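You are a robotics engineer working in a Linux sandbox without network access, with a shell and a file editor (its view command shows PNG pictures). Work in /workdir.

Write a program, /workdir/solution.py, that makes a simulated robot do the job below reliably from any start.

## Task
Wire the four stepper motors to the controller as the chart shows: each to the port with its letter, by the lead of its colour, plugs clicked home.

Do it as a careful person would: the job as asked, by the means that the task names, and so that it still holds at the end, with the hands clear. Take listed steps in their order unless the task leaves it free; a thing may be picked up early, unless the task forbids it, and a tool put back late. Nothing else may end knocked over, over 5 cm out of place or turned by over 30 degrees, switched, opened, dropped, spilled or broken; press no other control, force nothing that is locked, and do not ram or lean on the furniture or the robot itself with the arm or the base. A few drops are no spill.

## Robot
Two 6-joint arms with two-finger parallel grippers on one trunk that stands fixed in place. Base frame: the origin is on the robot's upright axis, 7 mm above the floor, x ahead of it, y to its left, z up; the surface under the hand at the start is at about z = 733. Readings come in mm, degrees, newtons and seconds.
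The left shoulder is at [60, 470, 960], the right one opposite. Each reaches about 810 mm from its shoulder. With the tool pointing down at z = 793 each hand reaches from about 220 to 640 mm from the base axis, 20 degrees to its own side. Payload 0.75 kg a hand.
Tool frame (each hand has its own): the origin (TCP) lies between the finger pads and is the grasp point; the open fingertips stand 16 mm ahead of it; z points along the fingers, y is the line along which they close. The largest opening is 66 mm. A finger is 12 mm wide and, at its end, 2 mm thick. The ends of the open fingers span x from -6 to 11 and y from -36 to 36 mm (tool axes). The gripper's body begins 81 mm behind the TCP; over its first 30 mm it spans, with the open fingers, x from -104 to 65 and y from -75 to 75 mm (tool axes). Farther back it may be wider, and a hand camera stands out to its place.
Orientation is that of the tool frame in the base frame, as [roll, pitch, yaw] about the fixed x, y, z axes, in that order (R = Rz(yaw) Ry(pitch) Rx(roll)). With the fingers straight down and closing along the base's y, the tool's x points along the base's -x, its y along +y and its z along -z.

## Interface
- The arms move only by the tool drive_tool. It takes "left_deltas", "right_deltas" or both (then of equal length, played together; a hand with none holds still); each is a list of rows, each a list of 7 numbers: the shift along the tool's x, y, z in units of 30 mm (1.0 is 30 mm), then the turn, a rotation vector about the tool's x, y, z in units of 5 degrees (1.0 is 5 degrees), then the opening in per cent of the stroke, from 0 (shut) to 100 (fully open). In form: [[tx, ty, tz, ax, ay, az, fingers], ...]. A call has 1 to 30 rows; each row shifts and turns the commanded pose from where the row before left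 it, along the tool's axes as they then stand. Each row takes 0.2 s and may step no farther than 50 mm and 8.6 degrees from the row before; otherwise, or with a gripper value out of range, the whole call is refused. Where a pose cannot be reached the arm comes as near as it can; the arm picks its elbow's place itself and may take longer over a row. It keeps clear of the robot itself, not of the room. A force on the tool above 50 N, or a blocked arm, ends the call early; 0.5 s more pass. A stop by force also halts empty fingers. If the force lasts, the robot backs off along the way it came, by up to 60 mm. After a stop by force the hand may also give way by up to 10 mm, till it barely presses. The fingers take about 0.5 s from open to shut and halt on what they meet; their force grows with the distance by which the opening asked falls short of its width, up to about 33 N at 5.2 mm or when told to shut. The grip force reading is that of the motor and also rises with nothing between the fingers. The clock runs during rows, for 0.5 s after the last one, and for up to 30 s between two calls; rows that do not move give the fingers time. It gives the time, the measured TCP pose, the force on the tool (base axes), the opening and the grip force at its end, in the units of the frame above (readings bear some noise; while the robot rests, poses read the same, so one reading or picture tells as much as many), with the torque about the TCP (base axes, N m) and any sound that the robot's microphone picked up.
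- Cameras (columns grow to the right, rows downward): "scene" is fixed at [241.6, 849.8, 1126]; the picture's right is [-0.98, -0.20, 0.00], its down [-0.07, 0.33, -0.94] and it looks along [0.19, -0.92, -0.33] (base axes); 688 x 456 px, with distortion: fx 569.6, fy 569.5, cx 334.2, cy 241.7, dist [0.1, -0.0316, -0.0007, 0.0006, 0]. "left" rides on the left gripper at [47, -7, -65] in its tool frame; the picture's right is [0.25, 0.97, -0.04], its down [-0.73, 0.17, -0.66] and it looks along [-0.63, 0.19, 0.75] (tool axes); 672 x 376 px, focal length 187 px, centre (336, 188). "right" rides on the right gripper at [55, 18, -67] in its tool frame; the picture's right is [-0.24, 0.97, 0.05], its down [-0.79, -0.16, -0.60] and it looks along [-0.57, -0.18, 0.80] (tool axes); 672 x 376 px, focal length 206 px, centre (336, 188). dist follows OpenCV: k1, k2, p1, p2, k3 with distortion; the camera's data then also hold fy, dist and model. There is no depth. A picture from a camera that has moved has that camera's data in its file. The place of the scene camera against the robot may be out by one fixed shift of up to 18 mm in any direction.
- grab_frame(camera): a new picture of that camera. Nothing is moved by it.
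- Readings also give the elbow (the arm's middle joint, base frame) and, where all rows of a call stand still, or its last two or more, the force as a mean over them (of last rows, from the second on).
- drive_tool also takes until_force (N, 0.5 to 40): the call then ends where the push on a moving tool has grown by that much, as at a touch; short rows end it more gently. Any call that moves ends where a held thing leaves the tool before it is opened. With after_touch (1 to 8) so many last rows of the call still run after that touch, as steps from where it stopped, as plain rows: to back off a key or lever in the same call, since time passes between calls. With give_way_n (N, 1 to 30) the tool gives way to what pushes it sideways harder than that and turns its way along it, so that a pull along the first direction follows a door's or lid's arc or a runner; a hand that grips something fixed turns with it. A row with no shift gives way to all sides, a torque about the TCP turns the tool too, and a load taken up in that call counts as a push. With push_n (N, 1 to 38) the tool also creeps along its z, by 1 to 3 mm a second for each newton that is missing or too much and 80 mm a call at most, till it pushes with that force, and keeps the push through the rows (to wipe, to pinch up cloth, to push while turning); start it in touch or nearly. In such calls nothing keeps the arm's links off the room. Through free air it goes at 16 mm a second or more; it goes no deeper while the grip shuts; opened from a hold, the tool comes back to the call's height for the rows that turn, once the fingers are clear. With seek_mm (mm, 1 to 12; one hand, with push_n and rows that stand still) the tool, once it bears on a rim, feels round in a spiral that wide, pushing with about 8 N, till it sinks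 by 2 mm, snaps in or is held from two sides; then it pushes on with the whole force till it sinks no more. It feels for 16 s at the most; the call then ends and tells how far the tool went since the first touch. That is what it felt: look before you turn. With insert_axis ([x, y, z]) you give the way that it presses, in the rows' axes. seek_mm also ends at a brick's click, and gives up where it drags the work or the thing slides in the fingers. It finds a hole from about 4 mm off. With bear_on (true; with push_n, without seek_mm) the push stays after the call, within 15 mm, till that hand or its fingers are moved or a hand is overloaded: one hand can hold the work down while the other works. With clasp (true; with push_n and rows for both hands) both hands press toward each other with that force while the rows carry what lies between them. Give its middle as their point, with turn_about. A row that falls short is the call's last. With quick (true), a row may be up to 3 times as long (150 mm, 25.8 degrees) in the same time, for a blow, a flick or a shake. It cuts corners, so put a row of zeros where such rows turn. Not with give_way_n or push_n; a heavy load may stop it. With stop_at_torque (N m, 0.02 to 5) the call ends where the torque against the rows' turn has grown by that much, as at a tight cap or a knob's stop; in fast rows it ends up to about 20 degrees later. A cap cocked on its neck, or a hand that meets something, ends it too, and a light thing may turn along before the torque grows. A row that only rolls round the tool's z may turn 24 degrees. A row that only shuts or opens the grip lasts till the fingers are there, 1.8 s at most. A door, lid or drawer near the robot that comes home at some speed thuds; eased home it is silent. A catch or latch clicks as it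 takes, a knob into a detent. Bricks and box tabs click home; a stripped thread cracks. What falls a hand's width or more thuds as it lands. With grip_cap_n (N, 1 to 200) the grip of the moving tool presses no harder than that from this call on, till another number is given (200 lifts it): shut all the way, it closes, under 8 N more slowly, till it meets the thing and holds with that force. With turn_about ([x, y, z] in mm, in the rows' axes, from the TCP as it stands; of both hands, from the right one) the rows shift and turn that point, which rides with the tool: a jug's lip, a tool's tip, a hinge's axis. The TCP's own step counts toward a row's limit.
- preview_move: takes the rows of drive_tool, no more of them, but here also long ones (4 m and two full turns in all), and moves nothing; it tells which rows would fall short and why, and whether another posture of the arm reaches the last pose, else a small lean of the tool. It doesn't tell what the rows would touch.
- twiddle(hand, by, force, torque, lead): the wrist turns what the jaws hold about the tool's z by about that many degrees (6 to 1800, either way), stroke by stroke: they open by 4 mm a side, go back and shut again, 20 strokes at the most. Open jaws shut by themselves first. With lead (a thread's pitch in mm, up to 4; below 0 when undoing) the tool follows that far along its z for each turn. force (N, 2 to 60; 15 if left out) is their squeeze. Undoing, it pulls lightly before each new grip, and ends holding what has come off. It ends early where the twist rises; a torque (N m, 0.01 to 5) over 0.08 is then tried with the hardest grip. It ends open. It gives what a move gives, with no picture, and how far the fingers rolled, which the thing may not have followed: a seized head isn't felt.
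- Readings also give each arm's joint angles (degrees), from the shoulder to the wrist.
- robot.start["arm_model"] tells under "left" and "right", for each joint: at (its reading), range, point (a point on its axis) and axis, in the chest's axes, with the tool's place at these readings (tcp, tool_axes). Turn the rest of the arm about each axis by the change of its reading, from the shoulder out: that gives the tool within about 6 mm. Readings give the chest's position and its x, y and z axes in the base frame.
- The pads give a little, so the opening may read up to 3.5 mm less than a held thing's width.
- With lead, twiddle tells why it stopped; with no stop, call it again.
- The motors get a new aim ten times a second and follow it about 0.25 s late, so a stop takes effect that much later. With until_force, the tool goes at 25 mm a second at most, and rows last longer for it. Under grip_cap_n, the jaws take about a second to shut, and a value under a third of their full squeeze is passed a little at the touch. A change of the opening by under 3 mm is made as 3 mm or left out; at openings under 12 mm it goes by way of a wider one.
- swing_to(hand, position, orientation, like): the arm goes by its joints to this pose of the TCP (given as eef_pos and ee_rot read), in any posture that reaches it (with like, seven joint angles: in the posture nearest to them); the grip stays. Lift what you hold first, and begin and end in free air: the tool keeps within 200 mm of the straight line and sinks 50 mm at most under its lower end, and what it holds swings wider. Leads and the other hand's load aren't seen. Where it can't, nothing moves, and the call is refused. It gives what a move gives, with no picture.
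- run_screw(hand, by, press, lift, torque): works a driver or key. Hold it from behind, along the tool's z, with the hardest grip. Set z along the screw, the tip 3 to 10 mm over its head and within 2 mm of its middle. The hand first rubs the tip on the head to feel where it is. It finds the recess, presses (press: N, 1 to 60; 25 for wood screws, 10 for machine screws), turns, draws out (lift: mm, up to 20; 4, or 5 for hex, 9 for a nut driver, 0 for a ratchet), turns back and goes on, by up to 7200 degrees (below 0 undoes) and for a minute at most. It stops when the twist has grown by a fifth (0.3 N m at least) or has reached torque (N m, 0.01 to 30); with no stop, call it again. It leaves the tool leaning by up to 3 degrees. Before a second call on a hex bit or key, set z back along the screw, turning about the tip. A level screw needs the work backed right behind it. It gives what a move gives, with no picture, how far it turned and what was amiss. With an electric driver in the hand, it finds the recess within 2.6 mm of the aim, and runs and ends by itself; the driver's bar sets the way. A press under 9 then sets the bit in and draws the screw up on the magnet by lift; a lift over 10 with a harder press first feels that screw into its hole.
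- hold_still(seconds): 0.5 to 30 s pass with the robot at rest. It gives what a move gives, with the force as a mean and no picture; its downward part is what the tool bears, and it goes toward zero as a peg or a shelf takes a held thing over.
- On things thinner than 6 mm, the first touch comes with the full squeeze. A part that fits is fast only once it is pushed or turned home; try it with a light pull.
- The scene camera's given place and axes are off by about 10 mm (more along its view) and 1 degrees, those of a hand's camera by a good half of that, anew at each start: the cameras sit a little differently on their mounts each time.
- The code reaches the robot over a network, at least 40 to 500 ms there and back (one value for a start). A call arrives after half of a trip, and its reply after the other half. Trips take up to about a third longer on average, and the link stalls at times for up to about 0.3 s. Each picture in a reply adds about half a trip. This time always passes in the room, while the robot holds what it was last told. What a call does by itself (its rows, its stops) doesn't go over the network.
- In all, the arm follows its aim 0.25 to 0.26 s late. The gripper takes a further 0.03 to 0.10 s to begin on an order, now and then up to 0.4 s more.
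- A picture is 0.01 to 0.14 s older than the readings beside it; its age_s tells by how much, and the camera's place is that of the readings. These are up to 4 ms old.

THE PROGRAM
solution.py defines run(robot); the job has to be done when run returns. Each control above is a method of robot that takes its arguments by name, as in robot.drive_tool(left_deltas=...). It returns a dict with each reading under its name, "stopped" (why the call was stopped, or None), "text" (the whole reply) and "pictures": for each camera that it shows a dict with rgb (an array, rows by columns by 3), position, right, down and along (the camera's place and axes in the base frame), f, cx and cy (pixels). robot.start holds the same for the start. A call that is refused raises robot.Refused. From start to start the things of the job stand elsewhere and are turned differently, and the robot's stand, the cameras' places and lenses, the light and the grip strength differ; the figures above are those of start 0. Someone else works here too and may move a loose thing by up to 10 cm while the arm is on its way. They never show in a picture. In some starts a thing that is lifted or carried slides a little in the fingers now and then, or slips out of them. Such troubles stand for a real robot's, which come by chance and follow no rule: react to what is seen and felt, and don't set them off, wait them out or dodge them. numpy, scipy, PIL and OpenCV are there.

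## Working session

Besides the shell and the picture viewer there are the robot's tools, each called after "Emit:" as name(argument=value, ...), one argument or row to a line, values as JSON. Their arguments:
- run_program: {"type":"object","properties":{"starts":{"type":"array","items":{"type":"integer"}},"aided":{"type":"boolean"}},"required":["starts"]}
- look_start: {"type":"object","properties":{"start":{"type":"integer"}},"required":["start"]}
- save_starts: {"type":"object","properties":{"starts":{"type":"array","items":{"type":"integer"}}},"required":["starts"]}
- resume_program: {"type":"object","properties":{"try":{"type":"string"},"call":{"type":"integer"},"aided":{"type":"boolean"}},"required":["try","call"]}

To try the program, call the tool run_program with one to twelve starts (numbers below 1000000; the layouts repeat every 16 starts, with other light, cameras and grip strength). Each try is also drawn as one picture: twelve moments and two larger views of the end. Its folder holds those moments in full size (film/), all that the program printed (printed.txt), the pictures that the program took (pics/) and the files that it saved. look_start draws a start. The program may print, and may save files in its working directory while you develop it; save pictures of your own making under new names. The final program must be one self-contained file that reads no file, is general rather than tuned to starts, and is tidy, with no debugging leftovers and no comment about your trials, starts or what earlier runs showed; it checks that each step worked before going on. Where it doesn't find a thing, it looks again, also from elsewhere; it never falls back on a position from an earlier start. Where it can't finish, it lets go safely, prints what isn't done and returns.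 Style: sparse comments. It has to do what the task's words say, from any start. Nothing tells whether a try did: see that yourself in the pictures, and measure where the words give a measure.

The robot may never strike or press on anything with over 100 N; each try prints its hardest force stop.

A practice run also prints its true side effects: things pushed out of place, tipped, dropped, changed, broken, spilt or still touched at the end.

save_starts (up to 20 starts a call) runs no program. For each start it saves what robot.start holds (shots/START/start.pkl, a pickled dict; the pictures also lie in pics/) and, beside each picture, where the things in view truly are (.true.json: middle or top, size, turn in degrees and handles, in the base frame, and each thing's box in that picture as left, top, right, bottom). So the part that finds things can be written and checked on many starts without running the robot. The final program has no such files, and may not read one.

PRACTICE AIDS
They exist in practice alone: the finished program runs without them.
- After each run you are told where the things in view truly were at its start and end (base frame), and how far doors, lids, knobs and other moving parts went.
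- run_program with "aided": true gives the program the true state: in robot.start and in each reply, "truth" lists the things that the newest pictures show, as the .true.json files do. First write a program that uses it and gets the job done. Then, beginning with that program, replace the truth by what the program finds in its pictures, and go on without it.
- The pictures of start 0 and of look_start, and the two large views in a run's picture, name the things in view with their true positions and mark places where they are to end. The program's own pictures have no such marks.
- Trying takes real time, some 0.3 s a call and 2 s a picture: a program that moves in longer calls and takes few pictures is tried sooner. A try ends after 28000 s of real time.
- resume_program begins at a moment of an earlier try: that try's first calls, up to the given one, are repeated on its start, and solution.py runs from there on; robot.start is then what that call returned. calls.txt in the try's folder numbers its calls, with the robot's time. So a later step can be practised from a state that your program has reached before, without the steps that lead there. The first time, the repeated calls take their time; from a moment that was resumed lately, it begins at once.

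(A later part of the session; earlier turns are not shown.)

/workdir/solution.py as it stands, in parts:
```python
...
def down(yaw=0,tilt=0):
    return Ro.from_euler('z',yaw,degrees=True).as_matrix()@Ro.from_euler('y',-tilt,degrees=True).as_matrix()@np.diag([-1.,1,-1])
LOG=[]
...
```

Emit:
run_program(
  starts=[0],
  aided=true,
)

```text
start 0: the program ran to its end; ended at 42 s after 40 calls; force stops 0; side effects: none; picture: runs/002_start0/film.png
truly, at the start (base frame, mm): green motor lead middle [355.0, 122.0, 736.0]; green motor plug middle [395.0, 367.0, 740.0], turned 1.0 degrees; green motor plug middle [267.0, -108.0, 740.0], turned 153.0 degrees; yellow motor lead middle [334.0, 35.0, 736.0]; yellow motor plug middle [280.0, 275.0, 740.0], turned -3.0 degrees; yellow motor plug middle [380.0, -208.0, 740.0], turned -166.0 degrees; blue motor lead middle [499.0, 138.0, 736.0]; blue motor plug middle [482.0, 373.0, 740.0], turned 14.0 degrees; blue motor plug middle [440.0, -77.0, 740.0], turned 128.0 degrees; red motor lead middle [510.0, 123.0, 736.0]; red motor plug middle [422.0, 347.0, 740.0], turned 33.0 degrees; red motor plug middle [500.0, -114.0, 740.0], turned 163.0 degrees; dropper bottle middle [259.0, 430.0, 786.0], turned -122.0 degrees; dusting brush middle [327.0, 485.0, 788.0], turned -133.0 degrees
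truly, at the end (base frame, mm): green motor lead middle [355.0, 122.0, 736.0]; green motor plug middle [395.0, 367.0, 740.0], turned 1.0 degrees; green motor plug middle [267.0, -108.0, 740.0], turned 153.0 degrees; yellow motor lead middle [334.0, 35.0, 736.0]; yellow motor plug middle [280.0, 275.0, 740.0], turned -3.0 degrees; yellow motor plug middle [380.0, -208.0, 740.0], turned -166.0 degrees; blue motor lead middle [499.0, 138.0, 736.0]; blue motor plug middle [482.0, 373.0, 740.0], turned 14.0 degrees; blue motor plug middle [440.0, -77.0, 740.0], turned 128.0 degrees; red motor lead middle [510.0, 123.0, 736.0]; red motor plug middle [422.0, 347.0, 740.0], turned 33.0 degrees; red motor plug middle [500.0, -114.0, 740.0], turned 163.0 degrees; dropper bottle middle [259.0, 430.0, 786.0], turned -122.0 degrees; dusting brush middle [327.0, 485.0, 788.0], turned -133.0 degrees; grease pot middle [254.0, 570.0, 765.0], turned -43.0 degrees; bed glue stick middle [275.0, 672.0, 781.0], turned -68.0 degrees
t_joint angles: [56.1, 35.5, 0.0, 55.1, 0.1, 90.8, 55.7]
right_elbow: [183.9, -285.0, 1170.0]
left joints allow a turn about the tool's z of: [210.0, -130.0]
chest position: [0.0, -0.2, 959.9]
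chest axes: [[1.0, 0.0, 0.0], [0.0, 1.0, 0.0], [0.0, 0.0, 1.0]]
look 0.43
taken dict_keys(['stopped', 'text', 'taken', 'truth', 'pictures'])
left [350. 220. 950.] err [3.3 0.8 4.9] [-0.2 -0.5 -0.2] [1.6, -0.5, 5.1] None [] 2.8 0.44
left [350. 220. 950.] err [3.3 0.8 4.9] [-0.2 -0.5 -0.2] [1.1, 0.2, 3.6] None [] 3.7 0.39
left [350. 220. 950.] err [3.2 0.8 4.9] [-0.2 -0.5 -0.2] [1.2, 0.0, 4.2] None [] 4.6 0.4
left [430. 200. 830.] err [-4.7 -0.6  2.2] [ 0.1  0.4 -0.3] [-7.7, 5.1, 1.3] None [] 6.6 0.85
look 0.85
left [480. 200. 790.] err [-3.4  0.5  1.8] [0.1 0.3 0.2] [-8.6, 5.2, 2.9] None [] 8.3 0.67
look 0.49
left [500. 200. 775.] err [-2.6 -0.1  1.6] [ 0.1 -0.  -0. ] [-10.4, 5.2, 1.5] None [] 9.8 0.63
look 0.53
left [500. 200. 775.] err [-2.6 -1.2  1.9] [-0.   0.2  0.1] [-6.8, 3.6, 1.5] None [] 11.5 0.6
look 0.47
look 0.91
left [500. 200. 775.] err [ 0.3  1.1 -6.8] [0.3 0.9 0.3] [9.0, -5.8, -4.8] None [] 13.9 0.83
look 0.46
look 0.74
left [500. 200. 775.] err [ 0.8  1.4 -6.4] [0.5 0.4 0.3] [8.4, -5.4, -5.3] None [] 16.0 0.62
look 0.42
left [400. 250. 850.] err [ 0.7 -3.6 -3.8] [ 0.2 -0.  -0.1] [6.9, -5.7, -3.4] None [] 18.3 0.88
left [280. 275. 800.] err [ 3.7 -1.2  0.9] [-0.2 -0.2 -0.2] [6.4, -3.5, -4.4] None [] 21.6 1.41
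look 0.72
left [280. 275. 775.] err [ 5.2 -3.9  6.1] [-0.6 -0.8 -0.1] [2.3, -1.0, 3.1] None [] 22.9 0.46
look 0.45
left [280. 275. 900.] err [-1.6  1.3 -2.9] [0.3 0.4 0.3] [-1.2, -0.1, -5.1] None [] 26.6 1.41
right [350. -40. 950.] err [-0.4  1.6 -3.1] [-0.4  0.4  0.4] [7.4, 11.1, 1.0] None [] 27.6 0.44
look 0.58
right [430. -40. 830.] err [-4.3  0.   3.5] [0.1 0.3 0.3] [-8.3, -11.8, 1.6] None [] 29.9 0.88
look 0.39
right [480. -40. 790.] err [-3.7  0.2  1.9] [0.2 0.2 0. ] [-12.1, -14.2, 1.0] None [] 31.6 0.65
look 0.39
right [510. -40. 780.] err [-12.3   1.9   9.6] [ 0.3 -4.6 -0.5] [-3.7, -3.7, 2.1] None [] 33.0 0.55
look 0.53
right [510. -40. 780.] err [-14.1   1.1   6.1] [ 0.1 -4.1 -0.1] [-0.7, 0.7, 1.3] None [] 34.6 0.57
look 0.36
right [510. -40. 780.] err [-15.1  -3.1  -6.5] [-0.4 -3.5 -0.5] [10.5, 13.4, -6.4] None [] 36.8 0.81
look 0.44
right [510. -40. 780.] err [-13.8  -3.2  -5.3] [-0.5 -4.  -0.3] [3.8, 4.5, -0.3] None [] 39.1 0.81
look 0.54
right [400. -40. 900.] err [-22.9  -5.1 -16.9] [-1.4 -3.7 -0.3] [0.7, 0.8, -5.8] None [] 41.6 0.93
```

```bash
cd /workdir && ls -R runs | head -60; head -c 2500 runs/002_start0/printed.txt; head -5 runs/002_start0/calls.txt | cut -c1-300
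cat > mont.py <<'E'
import sys,cv2,numpy as np
def mont(ims,out,cols=3):
    h=max(i.shape[0] for i in ims);w=max(i.shape[1] for i in ims)
    ims=[cv2.copyMakeBorder(i,0,h-i.shape[0],0,w-i.shape[1],0) for i in ims]
    while len(ims)%cols: ims.append(ims[0]*0)
    cv2.imwrite(out,np.vstack([np.hstack(ims[i:i+cols]) for i in range(0,len(ims),cols)]),[1,93])
if __name__=='__main__':
    ims=[]
    for f in sys.argv[3:]:
        i=cv2.imread(f); cv2.putText(i,f.split('/')[-1][:-4],(3,12),0,.45,(255,0,255),1); ims.append(i)
    mont(ims,sys.argv[1],int(sys.argv[2]))
E
python3 mont.py v/a.jpg 3 runs/002_start0/pics/*.png
```

```text
runs:
002_start0

runs/002_start0:
calls.txt
film
film.png
log.pkl
pics
printed.txt
solution.py

runs/002_start0/film:
00_0s.png
01_7s.png
02_12s.png
03_12s.png
04_12s.png
05_14s.png
06_22s.png
07_28s.png
08_33s.png
09_33s.png
10_39s.png
11_42s.png

runs/002_start0/pics:
000_left.json
000_left.png
000_right.json
000_right.png
000_scene.json
000_scene.png
002_left.json
002_left.png
008_left.json
008_left.png
010_left.json
010_left.png
012_left.json
012_left.png
014_left.json
014_left.png
016_scene.json
016_scene.png
018_left.json
018_left.png
019_scene.json
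019_scene.png
021_left.json
021_left.png
025_left.json
025_left.png
027_left.json
027_left.png
031_right.json
031_right.png
033_right.json
033_right.png
035_right.json
['Refused', 'start']
left [350. 220. 950.] err [3.3 0.8 5.4] [-0.2 -0.4 -0.2] [2.1, 0.5, 3.5] None [] 1.4 0.71
time: 1.4
left_eef_pos: [353.3, 220.8, 955.4]
left_ee_rot: [-179.8, 0.4, 179.8]
left_contact_force: [2.1, 0.5, 3.5]
left_moment: [0.09, -0.01, -0.15]
left_width: 65.9
left_grasp_force: 0.0
left_joint angles: [40.4, 7.6, 0.0, 100.8, -0.1, 71.2, 40.2]
left_elbow: [134.8, 406.0, 1250.1]
right_eef_pos: [348.4, -40.0, 966.3]
right_ee_rot: [-178.8, -0.9, -179.6]
right_contact_force: [0.6, -1.1, 0.7]
right_moment: [0.07, -0.1, 0.03]
right_width: 65.9
right_grasp_force: 0.0
right_joint angles: [56.1, 35.5, 0.0, 55.1, 0.1, 90.8, 55.7]
right_elbow: [183.9, -285.0, 1170.0]
left joints allow a turn about the tool's z of: [210.0, -130.0]
chest position: [0.0, -0.2, 959.9]
chest axes: [[1.0, 0.0, 0.0], [0.0, 1.0, 0.0], [0.0, 0.0, 1.0]]
look 0.43
taken dict_keys(['stopped', 'text', 'taken', 'truth', 'pictures'])
left [350. 220. 950.] err [3.3 0.8 4.9] [-0.2 -0.5 -0.2] [1.6, -0.5, 5.1] None [] 2.8 0.44
left [350. 220. 950.] err [3.3 0.8 4.9] [-0.2 -0.5 -0.2] [1.1, 0.2, 3.6] None [] 3.7 0.39
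left [350. 220. 950.] err [3.2 0.8 4.9] [-0.2 -0.5 -0.2] [1.2, 0.0, 4.2] None [] 4.6 0.4
left [430. 200. 830.] err [-4.7 -0.6  2.2] [ 0.1  0.4 -0.3] [-7.7, 5.1, 1.3] None [] 6.6 0.85
look 0.85
left [480. 200. 790.] err [-3.4  0.5  1.8] [0.1 0.3 0.2] [-8.6, 5.2, 2.9] None [] 8.3 0.67
look 0.49
left [500. 200. 775.] err [-2.6 -0.1  1.6] [ 0.1 -0.  -0. ] [-10.4, 5.2, 1.5] None [] 9.8 0.63
look 0.53
left [500. 200. 775.] err [-2.6 -1.2  1.9] [-0.   0.2  0.1] [-6.8, 3.6, 1.5] None [] 11.5 0.6
look 0.47
look 0.91
left [500. 200. 775.] err [ 0.3  1.1 -6.8] [0.3 0.9 0.3] [9.0, -5.8, -4.8] None [] 13.9 0.83
look 0.46
look 0.74
left [500. 200. 775.] err [ 0.8  1.4 -6.4] [0.5 0.4 0.3] [8.4, -5.4, -5.3] None [] 16.0 0.62
look 0.42
left [400. 250. 850.] err [ 0.7 -3.6 -3.8] [ 0.2 -0.  -0.1] [6.9, -5.7, -3.4] None [] 18.3 0.88
left [280. 275. 800.] err [ 3.7 -1.2  0.9] [-0.2 -0.2 -0.2] [6.4, -3.5, -4.4] None [] 21.6 1.41
look 0.72
left [280. 275. 775.] err [ 5.2 -3.9  6.1] [-0.6 -0.8 -0.1] [2.3, -1.0, 3.1] None [] 22.9 0.46
look 0.45
left [280. 275. 900.] err [-1.6  1.3 -2.9] [0.3 0.4 0.3] [-1.2, -0.1, -5.1] None [] 26.6 1.41
right [350. -40. 950.] err [-0.4  1.6 -3.1] [-0.4  0.4  0.4] [7.4, 11.1, 1.0] None [] 27.6 0.44
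look 0.58
right [430. -40. 830.] err [-4.3  0.   3.5] [0.1 0.3 0.3] [-8.3, -11.8, 1.6] None [] 29.9 0.88
look 0.39
right [480. -40. 790.] err [-3.7  0.2  1.9] [0.2 0.2 0. ] 1 1.4 s drive_tool
2 1.7 s grab_frame
3 2.8 s drive_tool
4 3.7 s drive_tool
5 4.6 s drive_tool
```

View /workdir/v/a.jpg

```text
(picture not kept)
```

```bash
cd /workdir && python3 -c "
import pickle,cv2,numpy as np
for i in range(16):
    d=pickle.load(open(f'shots/{i}/start.pkl','rb'));s=''
    for h in ['left','right']:
        g=cv2.cvtColor(d['pictures'][h]['rgb'],cv2.COLOR_RGB2GRAY).astype('f4')
        a=np.percentile(np.abs(cv2.Sobel(g,-1,1,0)),99.7);b=np.percentile(np.abs(cv2.Sobel(cv2.GaussianBlur(g,(0,0),2),-1,1,0)),99.7)
        s+=' %s f%d sharp %.2f mean %d noise %.1f'%(h,d['pictures'][h]['f'],a/b,g.mean(),np.median(np.abs(g-cv2.GaussianBlur(g,(0,0),2))))
    print(i,s)
"
cat > base.py <<'E'
import numpy as np, pickle, time, cv2
from scipy.spatial.transform import Rotation as Ro
np.set_printoptions(precision=2,suppress=True,linewidth=200)
def rot(r,h): return Ro.from_euler('xyz',r[h+'_ee_rot'],degrees=True).as_matrix()
def ori(yaw=0,tilt=0,roll=0):
    return Ro.from_euler('ZXY',[yaw,roll,-tilt],degrees=True).as_matrix()@np.diag([1.,-1,-1])
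class B:
    def __init__(s,robot):
        s.robot=robot; s.r=robot.start; s.LOG=[]; s.M=[]
        s.cmd={h:[np.array(robot.start[h+'_eef_pos']),rot(robot.start,h)] for h in ('left','right')}
        s.g={'left':100,'right':100}
    def go(s,h,p,R=None,g=None,step=25,hold=0,pr=True,**k):
        p0,R0=s.cmd[h]; p=np.array(p,float)
        if R is None: R=R0
        if g is not None: s.g[h]=g
        g=s.g[h]
        rv=Ro.from_matrix(R0.T@R).as_rotvec()
        n=int(max(1,np.ceil(np.linalg.norm(p-p0)/step),np.ceil(np.degrees(np.linalg.norm(rv))/7)))
        rows=[];Rc=R0
        for i in range(n):
            rows.append([*(Rc.T@(p-p0)/n/30),*(np.degrees(rv)/n/5),g]); Rc=Rc@Ro.from_rotvec(rv/n).as_matrix()
        rows+=[[0]*6+[g]]*hold
        r=s.robot.drive_tool(**{h+'_deltas':[[float(a) for a in x] for x in rows]},**k); s.cmd[h]=[p,R]; s.r=r
        s.M.append((h,p,R,{k:v for k,v in r.items() if k!='pictures'}))
        if pr: print(h,p,'err',(r[h+'_eef_pos']-p).round(1),np.degrees(Ro.from_matrix(rot(r,h)@R.T).as_rotvec()).round(1),r[h+'_contact_force'],r[h+'_width'],r['stopped'],r['time'])
        return r
    def look(s,h):
        r=s.robot.grab_frame(camera=h); s.LOG.append(dict(h=h,pic=dict(r['pictures'][h]),r={k:v for k,v in s.r.items() if k!='pictures'},truth=r.get('truth'))); return r
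    def save(s): pickle.dump((s.LOG,s.M,s.robot.start.get('arm_model')),open('log.pkl','wb'))
E
cat base.py > solution.py; cat >> solution.py <<'E'
def run(robot):
    b=B(robot);go=lambda *a,**k:b.go(*a,pr=False,**k);look=b.look
    go('right',[300,-350,1000],ori(-90,0))
    go('left',[350,200,950],ori(90,0))
    go('left',[400,150,950],ori(0,40));look('left')
    for p,o in [([480,110,850],(0,40)),([480,110,800],(0,40)),([480,110,790],(0,45)),([520,110,790],(0,45)),([540,110,790],(0,40)),([540,60,790],(0,40)),([520,160,790],(-10,40)),([500,110,815],(0,55)),([580,110,860],(0,40)),([500,20,815],(-20,55))]:
        b.go('left',p,ori(*o));look('left')
    look('scene')
    go('left',[430,200,850],ori(75,30));look('left')
    go('left',[430,205,790],ori(75,30));look('left')
    go('left',[430,205,790],ori(75,0));look('left')
    go('left',[300,400,1000],ori(60,0))
    go('right',[400,-150,950],ori(0,40));look('right')
    for p,o in [([480,-150,850],(0,40)),([480,-150,800],(0,40)),([480,-150,790],(0,45)),([520,-150,790],(0,45)),([540,-150,790],(0,40)),([540,-100,790],(0,40)),([520,-220,790],(10,40)),([500,-150,815],(0,55)),([580,-150,870],(0,40)),([500,-50,815],(20,55))]:
        b.go('right',p,ori(*o));look('right')
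    look('scene')
    go('right',[403,-275,850],ori(-96,30));look('right')
    go('right',[403,-275,790],ori(-96,30));look('right')
    go('right',[403,-275,790],ori(-96,0));look('right')
    go('right',[403,-275,900],ori(-96,0))
    print(robot.preview_move(right_deltas=[[0,0,0,0,0,0,100]]))
    print(robot.preview_move(right_deltas=[[0,20,0,0,0,0,100]]))
    b.save()
E
```

```text
0  left f187 sharp 2.22 mean 88 noise 1.0 right f206 sharp 2.59 mean 96 noise 1.7
1  left f183 sharp 2.21 mean 87 noise 1.6 right f225 sharp 3.02 mean 91 noise 1.4
2  left f213 sharp 2.46 mean 70 noise 1.4 right f190 sharp 3.68 mean 46 noise 0.8
3  left f187 sharp 3.12 mean 77 noise 1.7 right f184 sharp 1.95 mean 69 noise 1.2
4  left f223 sharp 2.18 mean 89 noise 0.8 right f219 sharp 2.25 mean 84 noise 1.1
5  left f230 sharp 2.70 mean 100 noise 1.8 right f189 sharp 2.83 mean 70 noise 1.3
6  left f192 sharp 3.33 mean 70 noise 1.3 right f212 sharp 2.41 mean 71 noise 1.3
7  left f205 sharp 2.92 mean 72 noise 0.8 right f210 sharp 3.03 mean 63 noise 0.8
8  left f205 sharp 2.62 mean 79 noise 2.1 right f227 sharp 2.34 mean 60 noise 1.9
9  left f224 sharp 2.76 mean 86 noise 0.9 right f190 sharp 2.79 mean 74 noise 0.8
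10  left f228 sharp 2.99 mean 97 noise 0.8 right f213 sharp 2.56 mean 88 noise 1.4
11  left f206 sharp 2.14 mean 74 noise 1.6 right f195 sharp 3.23 mean 84 noise 1.4
12  left f227 sharp 2.18 mean 79 noise 1.0 right f200 sharp 2.27 mean 76 noise 1.1
13  left f205 sharp 2.29 mean 104 noise 1.8 right f216 sharp 3.29 mean 101 noise 1.7
14  left f210 sharp 3.50 mean 90 noise 1.2 right f188 sharp 2.16 mean 78 noise 0.8
15  left f230 sharp 2.69 mean 91 noise 1.6 right f208 sharp 3.11 mean 90 noise 2.2
```

Emit:
run_program(
  starts=[1],
)

```text
start 1: the program ran to its end; ended at 61 s after 64 calls; force stops 2, the hardest at 63 N; side effects: none; picture: runs/003_start1/film.png
truly, at the start (base frame, mm): green motor lead middle [278.0, -13.0, 750.0]; green motor plug middle [290.0, 233.0, 754.0], turned -5.0 degrees; green motor plug middle [308.0, -260.0, 754.0], turned -166.0 degrees; yellow motor lead middle [337.0, -75.0, 750.0]; yellow motor plug middle [346.0, 174.0, 754.0], turned -2.0 degrees; yellow motor plug middle [331.0, -324.0, 754.0], turned 178.0 degrees; blue motor lead middle [388.0, -32.0, 750.0]; blue motor plug middle [429.0, 209.0, 754.0], turned -15.0 degrees; blue motor plug middle [403.0, -275.0, 754.0], turned 174.0 degrees; red motor lead middle [515.0, -58.0, 750.0]; red motor plug middle [505.0, 184.0, 754.0], turned 29.0 degrees; red motor plug middle [520.0, -298.0, 754.0], turned -160.0 degrees; dropper bottle middle [320.0, 321.0, 802.0], turned -91.0 degrees; dusting brush middle [291.0, 369.0, 803.0], turned -77.0 degrees; grease pot middle [294.0, 441.0, 781.0], turned -85.0 degrees
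truly, at the end (base frame, mm): green motor lead middle [278.0, -13.0, 750.0]; green motor plug middle [290.0, 233.0, 754.0], turned -5.0 degrees; green motor plug middle [308.0, -260.0, 754.0], turned -166.0 degrees; yellow motor lead middle [337.0, -75.0, 750.0]; yellow motor plug middle [346.0, 174.0, 754.0], turned -2.0 degrees; yellow motor plug middle [331.0, -324.0, 754.0], turned 178.0 degrees; blue motor lead middle [388.0, -32.0, 750.0]; blue motor plug middle [429.0, 209.0, 754.0], turned -15.0 degrees; blue motor plug middle [403.0, -275.0, 754.0], turned 174.0 degrees; red motor lead middle [515.0, -58.0, 750.0]; red motor plug middle [505.0, 184.0, 754.0], turned 29.0 degrees; red motor plug middle [520.0, -298.0, 754.0], turned -160.0 degrees; dusting brush middle [291.0, 369.0, 803.0], turned -77.0 degrees; dropper bottle middle [320.0, 321.0, 802.0], turned -91.0 degrees; bed glue stick middle [342.0, 538.0, 797.0], turned -125.0 degrees; cleaning caddy middle [512.0, 431.0, 769.0], turned -100.0 degrees
left [480. 110. 850.] err [-5.1 -0.1  2.5] [-0.1  0.  -0.2] [-6.5, 7.3, 3.0] 66.1 None 11.7
left [480. 110. 800.] err [-2.5 -1.8  1.9] [-0.2  0.  -0.1] [-5.6, 5.7, 3.0] 66.1 None 12.8
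left [480. 110. 790.] err [ 5.3 -2.1  5.9] [-0.9 -0.2  0.3] [1.6, -1.0, 2.9] 66.1 None 13.7
left [520. 110. 790.] err [-0.3 -0.3  1.4] [-0.1  0.1  0.1] [-6.7, 7.9, 3.6] 66.1 None 14.9
left [540. 110. 790.] err [-10.   -7.2   0.1] [ 0.3  0.3 -0.8] [-18.7, 14.1, 7.4] 65.0 None 15.8
left [540.  60. 790.] err [-12.1  10.4 -11.8] [2.3 2.  0.9] [4.7, -5.6, -5.1] 61.6 stopped in row 2 (left hand): the force on the tool passed its limit at 55 N (the readings are from after the stop); the commanded pose is now the measured one 17.2
left [520. 160. 790.] err [-12.6   8.   -6.4] [2.  1.8 1. ] [7.4, -7.4, -4.9] 66.1 None 18.9
left [500. 110. 815.] err [-13.   10.8   0.9] [1.9 2.  0.6] [-5.2, 6.3, 3.5] 66.1 None 20.2
left [580. 110. 860.] err [-12.3  10.1  -2.1] [1.6 1.3 0.7] [-10.5, 8.8, 1.3] 66.1 None 21.8
left [500.  20. 815.] err [-7.4  6.7  4.9] [1.3 1.1 1. ] [0.7, -1.7, 2.4] 66.1 None 23.7
right [ 480. -150.  850.] err [ 0.9 -0.5 -1.9] [-0.7  0.5 -0.2] [-6.5, -6.0, 2.9] 66.1 None 39.2
right [ 480. -150.  800.] err [3.6 2.4 1.6] [-0.2  0.1 -0.4] [-1.9, -0.6, 3.1] 66.1 None 40.3
right [ 480. -150.  790.] err [7.1 2.  1.9] [ 0.3 -0.  -0.6] [2.1, 1.8, 3.6] 66.1 None 41.3
right [ 520. -150.  790.] err [ 0.2  1.5 -2.4] [-0.5  0.2 -0.4] [-7.0, -6.2, 3.9] 66.1 None 42.4
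right [ 540. -150.  790.] err [-0.2  2.  -2.7] [-0.5  0.3 -0.4] [-8.1, -6.4, 3.4] 66.1 None 43.4
right [ 540. -100.  790.] err [  3.7 -34.1  -0.4] [-2.5  1.2 -4.1] [-6.0, -1.4, 6.2] 63.8 stopped in row 2 (right hand): the force on the tool passed its limit at 63 N (the readings are from after the stop); the commanded pose is now the measured one 44.8
right [ 520. -220.  790.] err [ -2.8 -22.3  -2.4] [-1.6  1.6 -2.8] [6.8, 7.1, -7.0] 65.0 None 46.5
right [ 500. -150.  815.] err [  2.8 -29.1   2.7] [-1.8  1.2 -3. ] [-4.3, -6.2, 3.7] 66.1 None 48.0
right [ 580. -150.  870.] err [  2.5 -32.7   2. ] [-2.1  0.9 -3.1] [-9.5, -7.5, 1.6] 66.1 None 49.5
right [500. -50. 815.] err [ 13.3 -27.6   6. ] [-1.1  0.6 -3.4] [2.3, 1.9, 2.9] 66.1 None 51.7
{'stopped': None, 'text': 'every row is in reach', 'every row is in reach': '', 'pictures': {}}
{'stopped': None, 'text': 'every row is in reach', 'every row is in reach': '', 'pictures': {}}
```

```bash
cd /workdir && ls runs/003_start1/pics/*.png | xargs -n1 basename | tr '\n' ' '; P=runs/003_start1/pics; python3 mont.py v/a.jpg 3 $P/004_left.png $P/008_left.png $P/012_left.png $P/020_left.png $P/029_left.png $P/031_left.png $P/034_right.png $P/038_right.png $P/042_right.png $P/044_right.png $P/050_right.png $P/055_scene.png
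```

```text
000_left.png 000_right.png 000_scene.png 005_left.png 008_left.png 010_left.png 012_left.png 014_left.png 016_left.png 019_left.png 021_left.png 023_left.png 025_left.png 028_left.png 029_scene.png 031_left.png 033_left.png 036_left.png 040_right.png 042_right.png 044_right.png 046_right.png 049_right.png 051_right.png 053_right.png 055_right.png 058_right.png 060_right.png 062_right.png 063_scene.png 065_right.png 068_right.png 070_right.png [ WARN:0@0.010] global loadsave.cpp:275 findDecoder imread_('runs/003_start1/pics/004_left.png'): can't open/read file: check file path/integrity
[ WARN:0@0.041] global loadsave.cpp:275 findDecoder imread_('runs/003_start1/pics/020_left.png'): can't open/read file: check file path/integrity
[ WARN:0@0.041] global loadsave.cpp:275 findDecoder imread_('runs/003_start1/pics/029_left.png'): can't open/read file: check file path/integrity
[ WARN:0@0.052] global loadsave.cpp:275 findDecoder imread_('runs/003_start1/pics/034_right.png'): can't open/read file: check file path/integrity
[ WARN:0@0.052] global loadsave.cpp:275 findDecoder imread_('runs/003_start1/pics/038_right.png'): can't open/read file: check file path/integrity
[ WARN:0@0.068] global loadsave.cpp:275 findDecoder imread_('runs/003_start1/pics/050_right.png'): can't open/read file: check file path/integrity
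[ WARN:0@0.068] global loadsave.cpp:275 findDecoder imread_('runs/003_start1/pics/055_scene.png'): can't open/read file: check file path/integrity
Traceback (most recent call last):
  File "/workdir/mont.py", line 11, in <module>
    mont(ims,sys.argv[1],int(sys.argv[2]))
    ~~~~^^^^^^^^^^^^^^^^^^^^^^^^^^^^^^^^^^
  File "/workdir/mont.py", line 3, in mont
    h=max(i.shape[0] for i in ims);w=max(i.shape[1] for i in ims)
  File "/workdir/mont.py", line 3, in <genexpr>
    h=max(i.shape[0] for i in ims);w=max(i.shape[1] for i in ims)
          ^^^^^^^
AttributeError: 'NoneType' object has no attribute 'shape'
```

View /workdir/v/a.jpg

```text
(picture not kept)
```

```bash
cd /workdir && rm v/a.jpg; P=runs/003_start1/pics; python3 mont.py v/a.jpg 3 $P/005_left.png $P/010_left.png $P/014_left.png $P/023_left.png $P/033_left.png $P/040_right.png $P/044_right.png $P/049_right.png $P/058_right.png $P/068_right.png $P/070_right.png $P/063_scene.png
```

```text
(no output)
```

View /workdir/v/a.jpg

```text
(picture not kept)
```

```bash
cd /workdir && cat > zoom.py <<'E'
import sys,cv2,numpy as np
from mont import mont
def zoom(f,x0,y0,w,h,s):
    im=cv2.imread(f)[y0:y0+h,x0:x0+w]; im=(255*(im/255.)**.8).astype('u1')
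    im=cv2.resize(im,None,fx=s,fy=s,interpolation=cv2.INTER_CUBIC)
    for x in range((x0+19)//20*20,x0+w,20):
        X=int((x-x0+.5)*s); cv2.line(im,(X,0),(X,8),(255,0,255)); cv2.putText(im,str(x),(X-10,20),0,.4,(255,0,255))
        for y in range((y0+19)//20*20,y0+h,20): cv2.circle(im,(X,int((y-y0+.5)*s)),1,(255,0,255),-1)
    for y in range((y0+19)//20*20,y0+h,20):
        Y=int((y-y0+.5)*s); cv2.putText(im,str(y),(2,Y+4),0,.4,(255,0,255))
    return im
E
python3 -c "
from zoom import *
P='runs/003_start1/pics/'
mont([zoom(P+'058_right.png',180,0,250,170,4),zoom(P+'023_left.png',230,10,280,160,3.57),zoom(P+'068_right.png',290,10,250,230,3.4),zoom(P+'049_right.png',280,0,250,170,4)],'v/a.jpg',2)"
```

```text
(no output)
```

View /workdir/v/a.jpg

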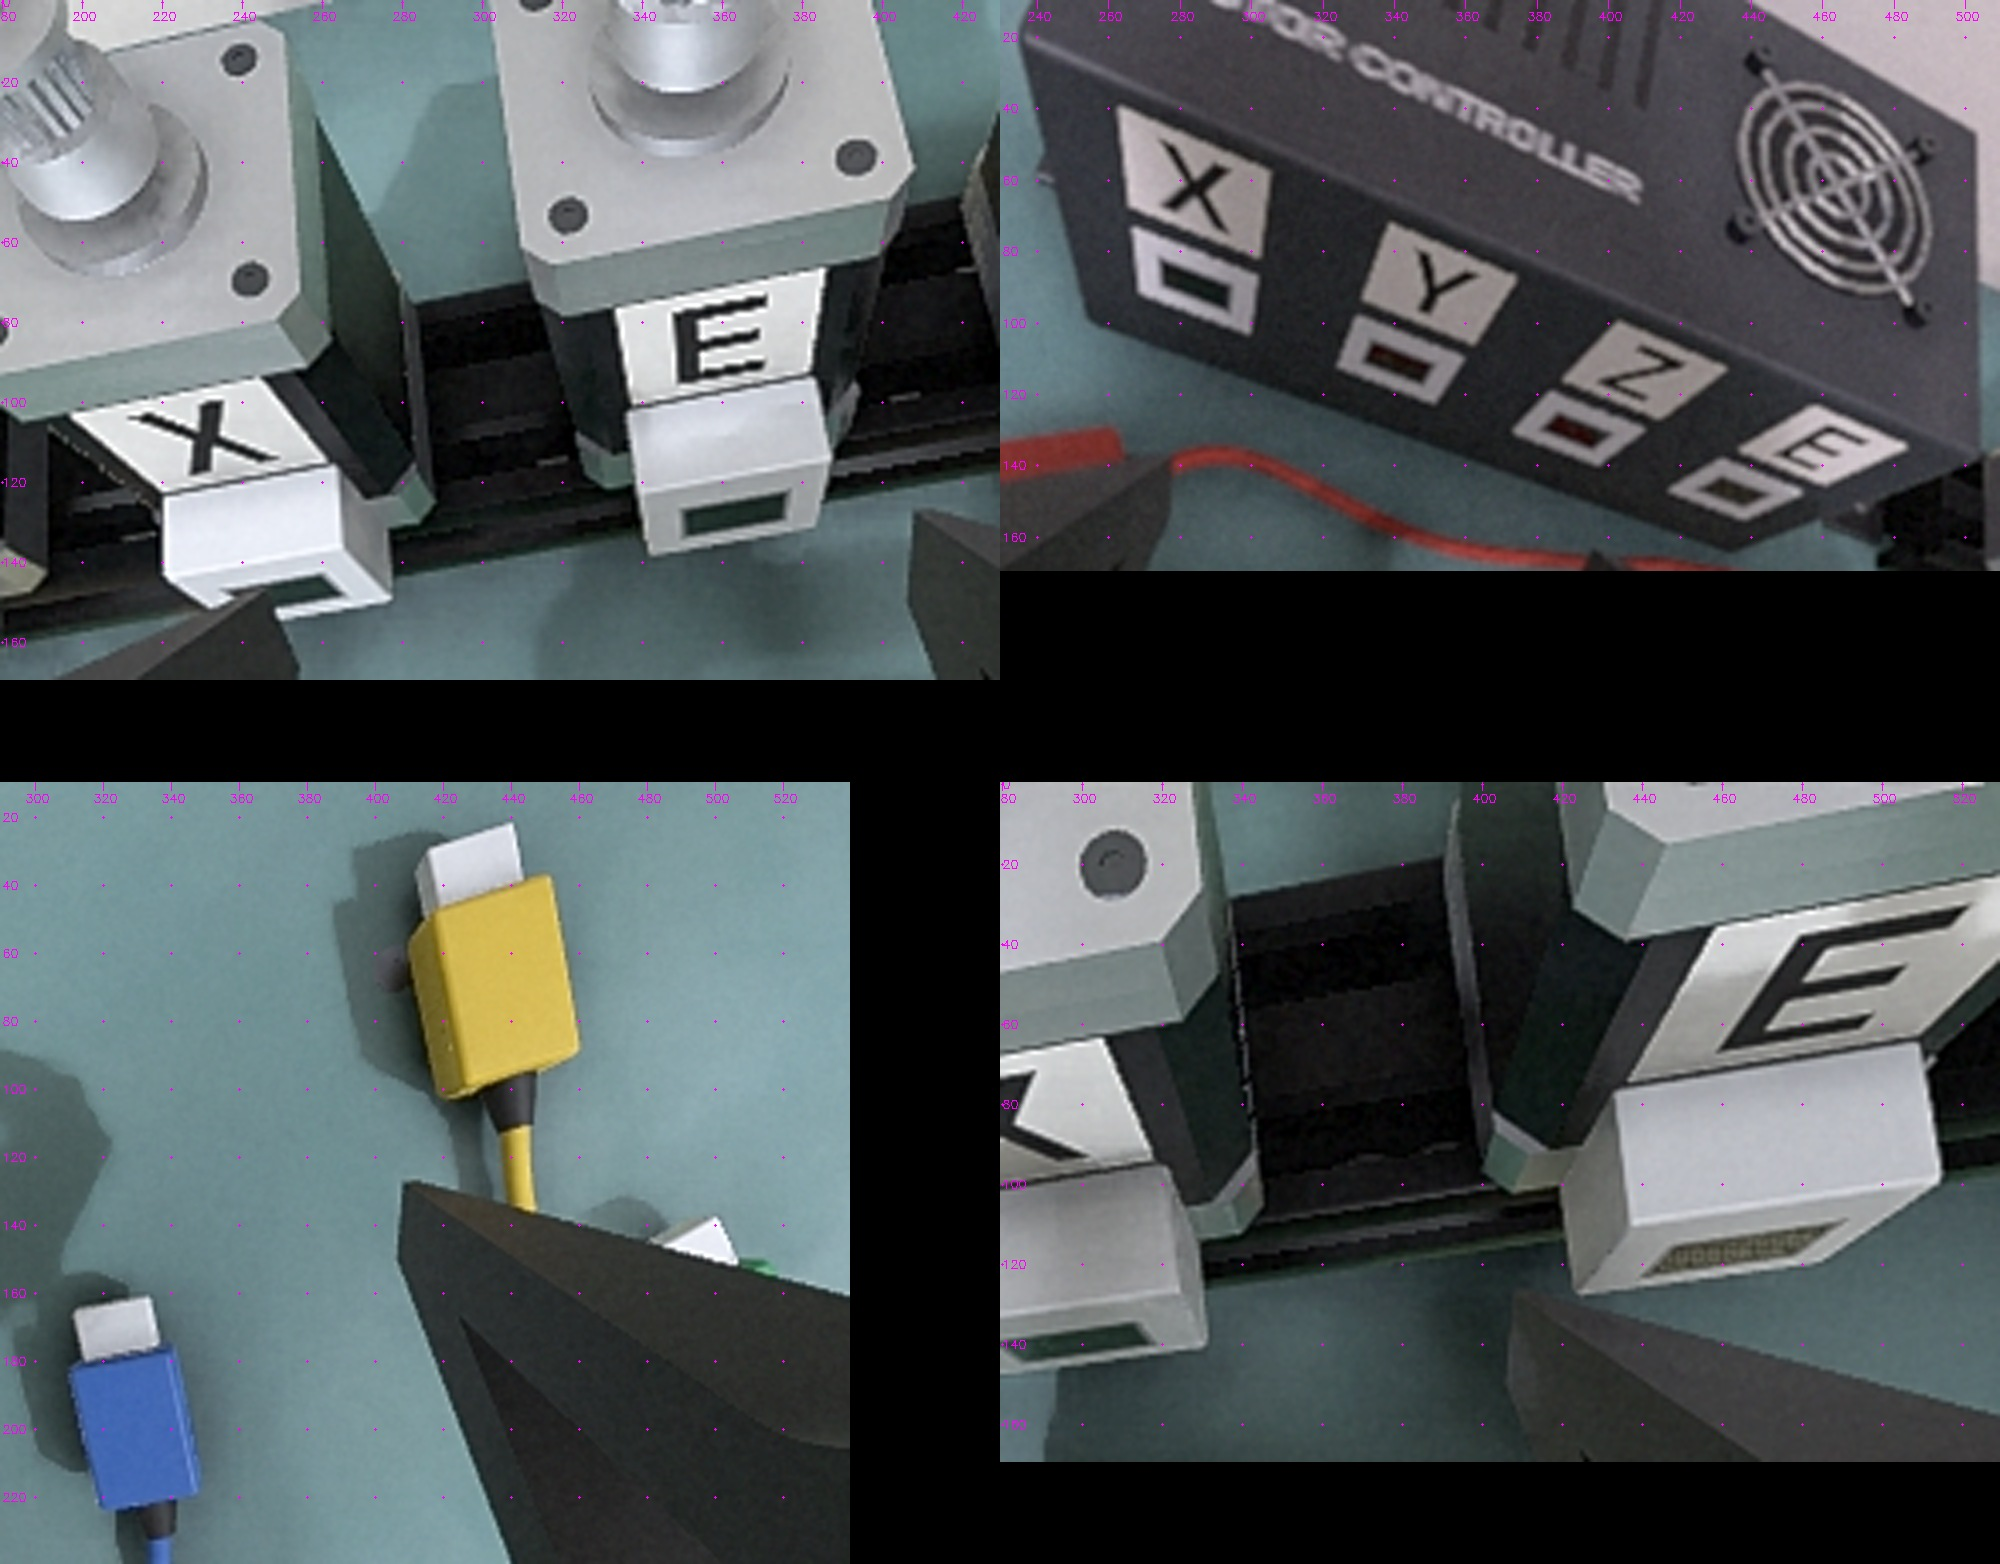

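```bash
cd /workdir && cat > ba0.py <<'E'
from base import *
import json
from scipy.optimize import least_squares
def cam(f):
    j=json.load(open(f)); return np.array(j['position']),np.array([j['right'],j['down'],j['along']]).T,j['f']
def fit(f,pts,model,d0,p0):
    C,Rc,F=cam(f); names=list(d0)
    def res(x):
        d=dict(zip(names,x[6:])); X=np.array(model(**d),float)
        W=Ro.from_rotvec(x[3:6]).apply(X)+x[:3]; c=(W-C)@Rc
        return (c[:,:2]/c[:,2:]*F+[335.5,187.5]-pts).ravel()
    r=least_squares(res,[*p0,0,0,0,*d0.values()])
    print(r.x[:3],np.degrees(r.x[3:6]),{k:round(float(v),2) for k,v in zip(names,r.x[6:])},'rms',r.fun.std())
pts=np.array([(628,413),(815,377),(636,488),(832,452),(650,556),(815,527),(682,510),(790,490),(785,520),(685,538),(615,307),(825,268),(568,215),(856,157),(553,263),(888,198),(520,232),(914,166),(570,315),(875,257),
(162,498),(335,465),(164,575),(345,541),(391,600),(70,415),(263,378),(249,280),(238,60),(278,320),(297,283)])/4+[179.5,-.5]
def m(w,h,d,hw,hh,lw,lt,top,cw,mw,cb,P,sx):
    return [(d,w,h),(d,-w,h),(0,w,h),(0,-w,h),(0,w,-h),(0,-w,-h),(0,hw,hh),(0,-hw,hh),(0,-hw,-hh),(0,hw,-hh),(d,lw,lt),(d,-lw,lt),(sx,15.5,top),(sx,-15.5,top),(d,cw,top),(d,-cw,top),(d+mw-cw,mw,top),(d+mw-cw,-mw,top),(d,cw,cb),(d,-cw,cb),
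    (d,P+w,h),(d,P-w,h),(0,P+w,h),(0,P-w,h),(0,P-w,-h),(d,P+lw,lt),(d,P-lw,lt),(sx,P-15.5,top),(sx+31,P-15.5,top),(d,P-cw,top),(d+mw-cw,P-mw,top)]
fit('runs/003_start1/pics/058_right.json',pts,m,dict(w=12,h=10,d=12,hw=7,hh=4,lw=12,lt=30,top=38,cw=17,mw=21,cb=30,P=60,sx=17),[560,-190,780])
pts=(np.array([(1116,105),(1272,170),(1263,260),(1130,207),(1130,225),(1258,276),(1252,335),(1139,291),
(1388,221),(1517,275),(1476,346),(1362,300),(1351,315),(1464,359),(1437,405),(1337,367),
(1618,320),(1727,368),(1662,420),(1564,382),(1549,393),(1646,433),(1600,466),(1513,434),
(1815,404),(1908,447),(1825,486),(1739,451),(1719,461),(1803,496),(1745,521),(1669,492),(1160,256),(1230,284),(1229,310),(1162,283),(1023,35),(1088,322),(1730,552),(1982,452),(1976,133)])-[1000,0])/3.57+[229.5,9.5]
def c(w,h,hw,hh,lw,lt,lb,top,bot,W,D):
    o=[]
    for y in (60,20,-20,-60): o+=[(0,y+lw,lt),(0,y-lw,lt),(0,y-lw,lb),(0,y+lw,lb),(0,y+w,h),(0,y-w,h),(0,y-w,-h),(0,y+w,-h)]
    y=60
    return o+[(0,y+hw,hh),(0,y-hw,hh),(0,y-hw,-hh),(0,y+hw,-hh),(0,W,top),(0,W,bot),(0,-W,bot),(0,-W,top),(D,-W,top)]
fit('runs/003_start1/pics/023_left.json',pts,c,dict(w=12,h=10,hw=7,hh=4,lw=12,lt=35,lb=13,top=38,bot=-20,W=90,D=80),[560,80,770])
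E
python3 ba0.py
```

```text
[ 543.95 -202.67  777.19] [-0.66 -1.31  0.42] {'w': 12.95, 'h': 10.39, 'd': 12.19, 'hw': 7.57, 'hh': 4.28, 'lw': 12.19, 'lt': 30.33, 'top': 39.1, 'cw': 17.73, 'mw': 21.22, 'cb': 30.72, 'P': 67.22, 'sx': 17.76} rms 0.5960206501167135
[547.24  94.04 783.95] [ 5.19 -2.11 -4.25] {'w': 11.06, 'h': 7.92, 'hw': 6.34, 'hh': 3.5, 'lw': 10.9, 'lt': 29.7, 'lb': 12.43, 'top': 34.01, 'bot': -23.7, 'W': 82.08, 'D': 77.88} rms 0.4012674557106013
```

```bash
mkdir -p /workdir/src && cd /workdir && cat > src/a_geom.py <<'E'
"""Wires four stepper motors to their controller as the wall chart shows."""
import itertools

import cv2
import numpy as np
from scipy.spatial.transform import Rotation

HANDS = ("left", "right")
SIDE = {"left": 1, "right": -1}
EX, EY, EZ = np.eye(3)


# ---------------------------------------------------------------- geometry

def turn(vector):
    """Rotation matrix of a rotation vector in degrees."""
    return cv2.Rodrigues(np.radians(np.asarray(vector, float)))[0]


def turn_of(R):
    return Rotation.from_matrix(R).as_rotvec(degrees=True)


def pose(p=(0, 0, 0), R=None):
    T = np.eye(4)
    T[:3, 3] = p
    if R is not None:
        T[:3, :3] = R
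    return T


def inv(T):
    return pose(-T[:3, :3].T @ T[:3, 3], T[:3, :3].T)


def apply(T, points):
    return np.asarray(points, float) @ T[:3, :3].T + T[:3, 3]


def step(x):
    return pose(x[:3], turn(x[3:6]))


def unstep(T):
    return np.r_[T[:3, 3], turn_of(T[:3, :3])]


def shifted(T, offset):
    return pose(T[:3, 3] + offset, T[:3, :3])


def level(p, yaw):
    return pose(p, turn(EZ * yaw))


def heading(T):
    return float(np.degrees(np.arctan2(T[1, 0], T[0, 0])))


def wrap(angle):
    return (angle + 180) % 360 - 180


def hand_pose(p, yaw, lean):
    """Tool pose with the camera side toward yaw and the fingers leaning that way from straight down."""
    return pose(p, turn(EZ * yaw) @ turn(-EY * lean) @ np.diag([1.0, -1, -1]))


def between(A, B, t):
    return pose(A[:3, 3] + t * (B[:3, 3] - A[:3, 3]), A[:3, :3] @ turn(t * turn_of(A[:3, :3].T @ B[:3, :3])))


def norm(v):
    return np.linalg.norm(v, axis=-1)


def jacobian(fun, x, h=1e-4):
    r = fun(x)
    return r, np.stack([(fun(x + d) - r) / h for d in np.eye(len(x)) * h], 1)


def hidden(eye, points, boxes):
    """Which points are behind one of the boxes (low corner, high corner) as seen from eye."""
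    ray = eye - points
    ray = np.where(np.abs(ray) < 1e-9, 1e-9, ray)
    out = np.zeros(len(points), bool)
    for low, high in boxes:
        a, b = (np.add(low, 0.05) - points) / ray, (np.subtract(high, 0.05) - points) / ray
        out |= np.maximum(np.minimum(a, b).max(1), 0) < np.minimum(np.maximum(a, b).min(1), 1)
    return out


def corners(low, high):
    return np.array(list(itertools.product(*zip(low, high))), float)

E
cat > dev1.py <<'E'
exec(open('src/a_geom.py').read())
import pickle,glob
np.set_printoptions(precision=2,suppress=True,linewidth=200)
class View:
    def __init__(s,pic,r,h):
        s.rgb=np.asarray(pic['rgb']).astype('f4'); s.f=pic['f']; s.c=np.array([pic['cx'],pic['cy']])-.5
        s.gray=s.rgb.mean(2); s.h=h
        s.cam=pose(pic['position'],Rotation.from_matrix(np.array([pic['right'],pic['down'],pic['along']]).T).as_matrix())
        s.tool=pose(r[h+'_eef_pos'],Rotation.from_euler('xyz',r[h+'_ee_rot'],degrees=True).as_matrix())
        s.q=np.array(r[h+'_joint angles']); s.width=r[h+'_width']; s.r=r
    def px(s,P): return P[...,:2]/np.maximum(P[...,2:],1)*s.f+s.c
    def ray(s,uv):
        uv=np.asarray(uv,float); return np.concatenate([(uv-s.c)/s.f,np.ones(uv.shape[:-1]+(1,))],-1)
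def sample(img,uv):
    uv=np.asarray(uv,'f4'); return cv2.remap(img,uv[...,0],uv[...,1],cv2.INTER_CUBIC,borderMode=cv2.BORDER_REPLICATE)
def load(run):
    L,M,am=pickle.load(open(run+'/log.pkl','rb'))
    V=[]
    for l in L:
        if l['h']!='scene':
            v=View(l['pic'],l['r'],l['h']); v.truth=l['truth']; V.append(v)
    return V,M,am
E
cat base.py > solution.py; cat >> solution.py <<'E'
def run(robot):
    b=B(robot);go=lambda *a,**k:b.go(*a,pr=False,hold=1,**k);look=b.look
    go('right',[300,-350,1000],ori(-90,0))
    go('left',[300,350,1000],ori(90,0))
    for h,s in (('left',1),('right',-1)):
        def G(x,y,z,yaw,t,roll=0,g=None): go(h,[x,30+s*y,z],ori(s*yaw,t,s*roll),g); look(h)
        G(380,130,980,0,45)
        G(380,130,980,0,45,g=60);G(380,130,980,0,45,g=25)
        G(440,80,960,-10,105,g=100);G(440,80,960,-10,105,g=60);G(440,80,960,-10,105,g=25)
        G(430,130,860,0,60,g=100)
        G(470,130,830,0,55);G(470,60,830,0,55);G(470,130,830,0,55);G(470,200,830,0,55);G(470,130,830,0,55)
        G(490,130,810,0,45);G(520,130,860,0,40);G(480,230,830,-25,50);G(470,60,830,20,50);G(480,0,840,-25,50);G(450,-60,840,-20,55)
        G(480,130,850,0,50,20);G(480,130,850,0,50,-20);G(530,170,880,0,20);G(480,200,860,45,30);G(450,120,860,80,30);G(450,130,850,80,10);G(380,100,900,60,30);G(330,150,900,0,70)
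        go(h,[300,s*350,1000],ori(s*60,0))
    b.save()
E
```

```text
(no output)
```

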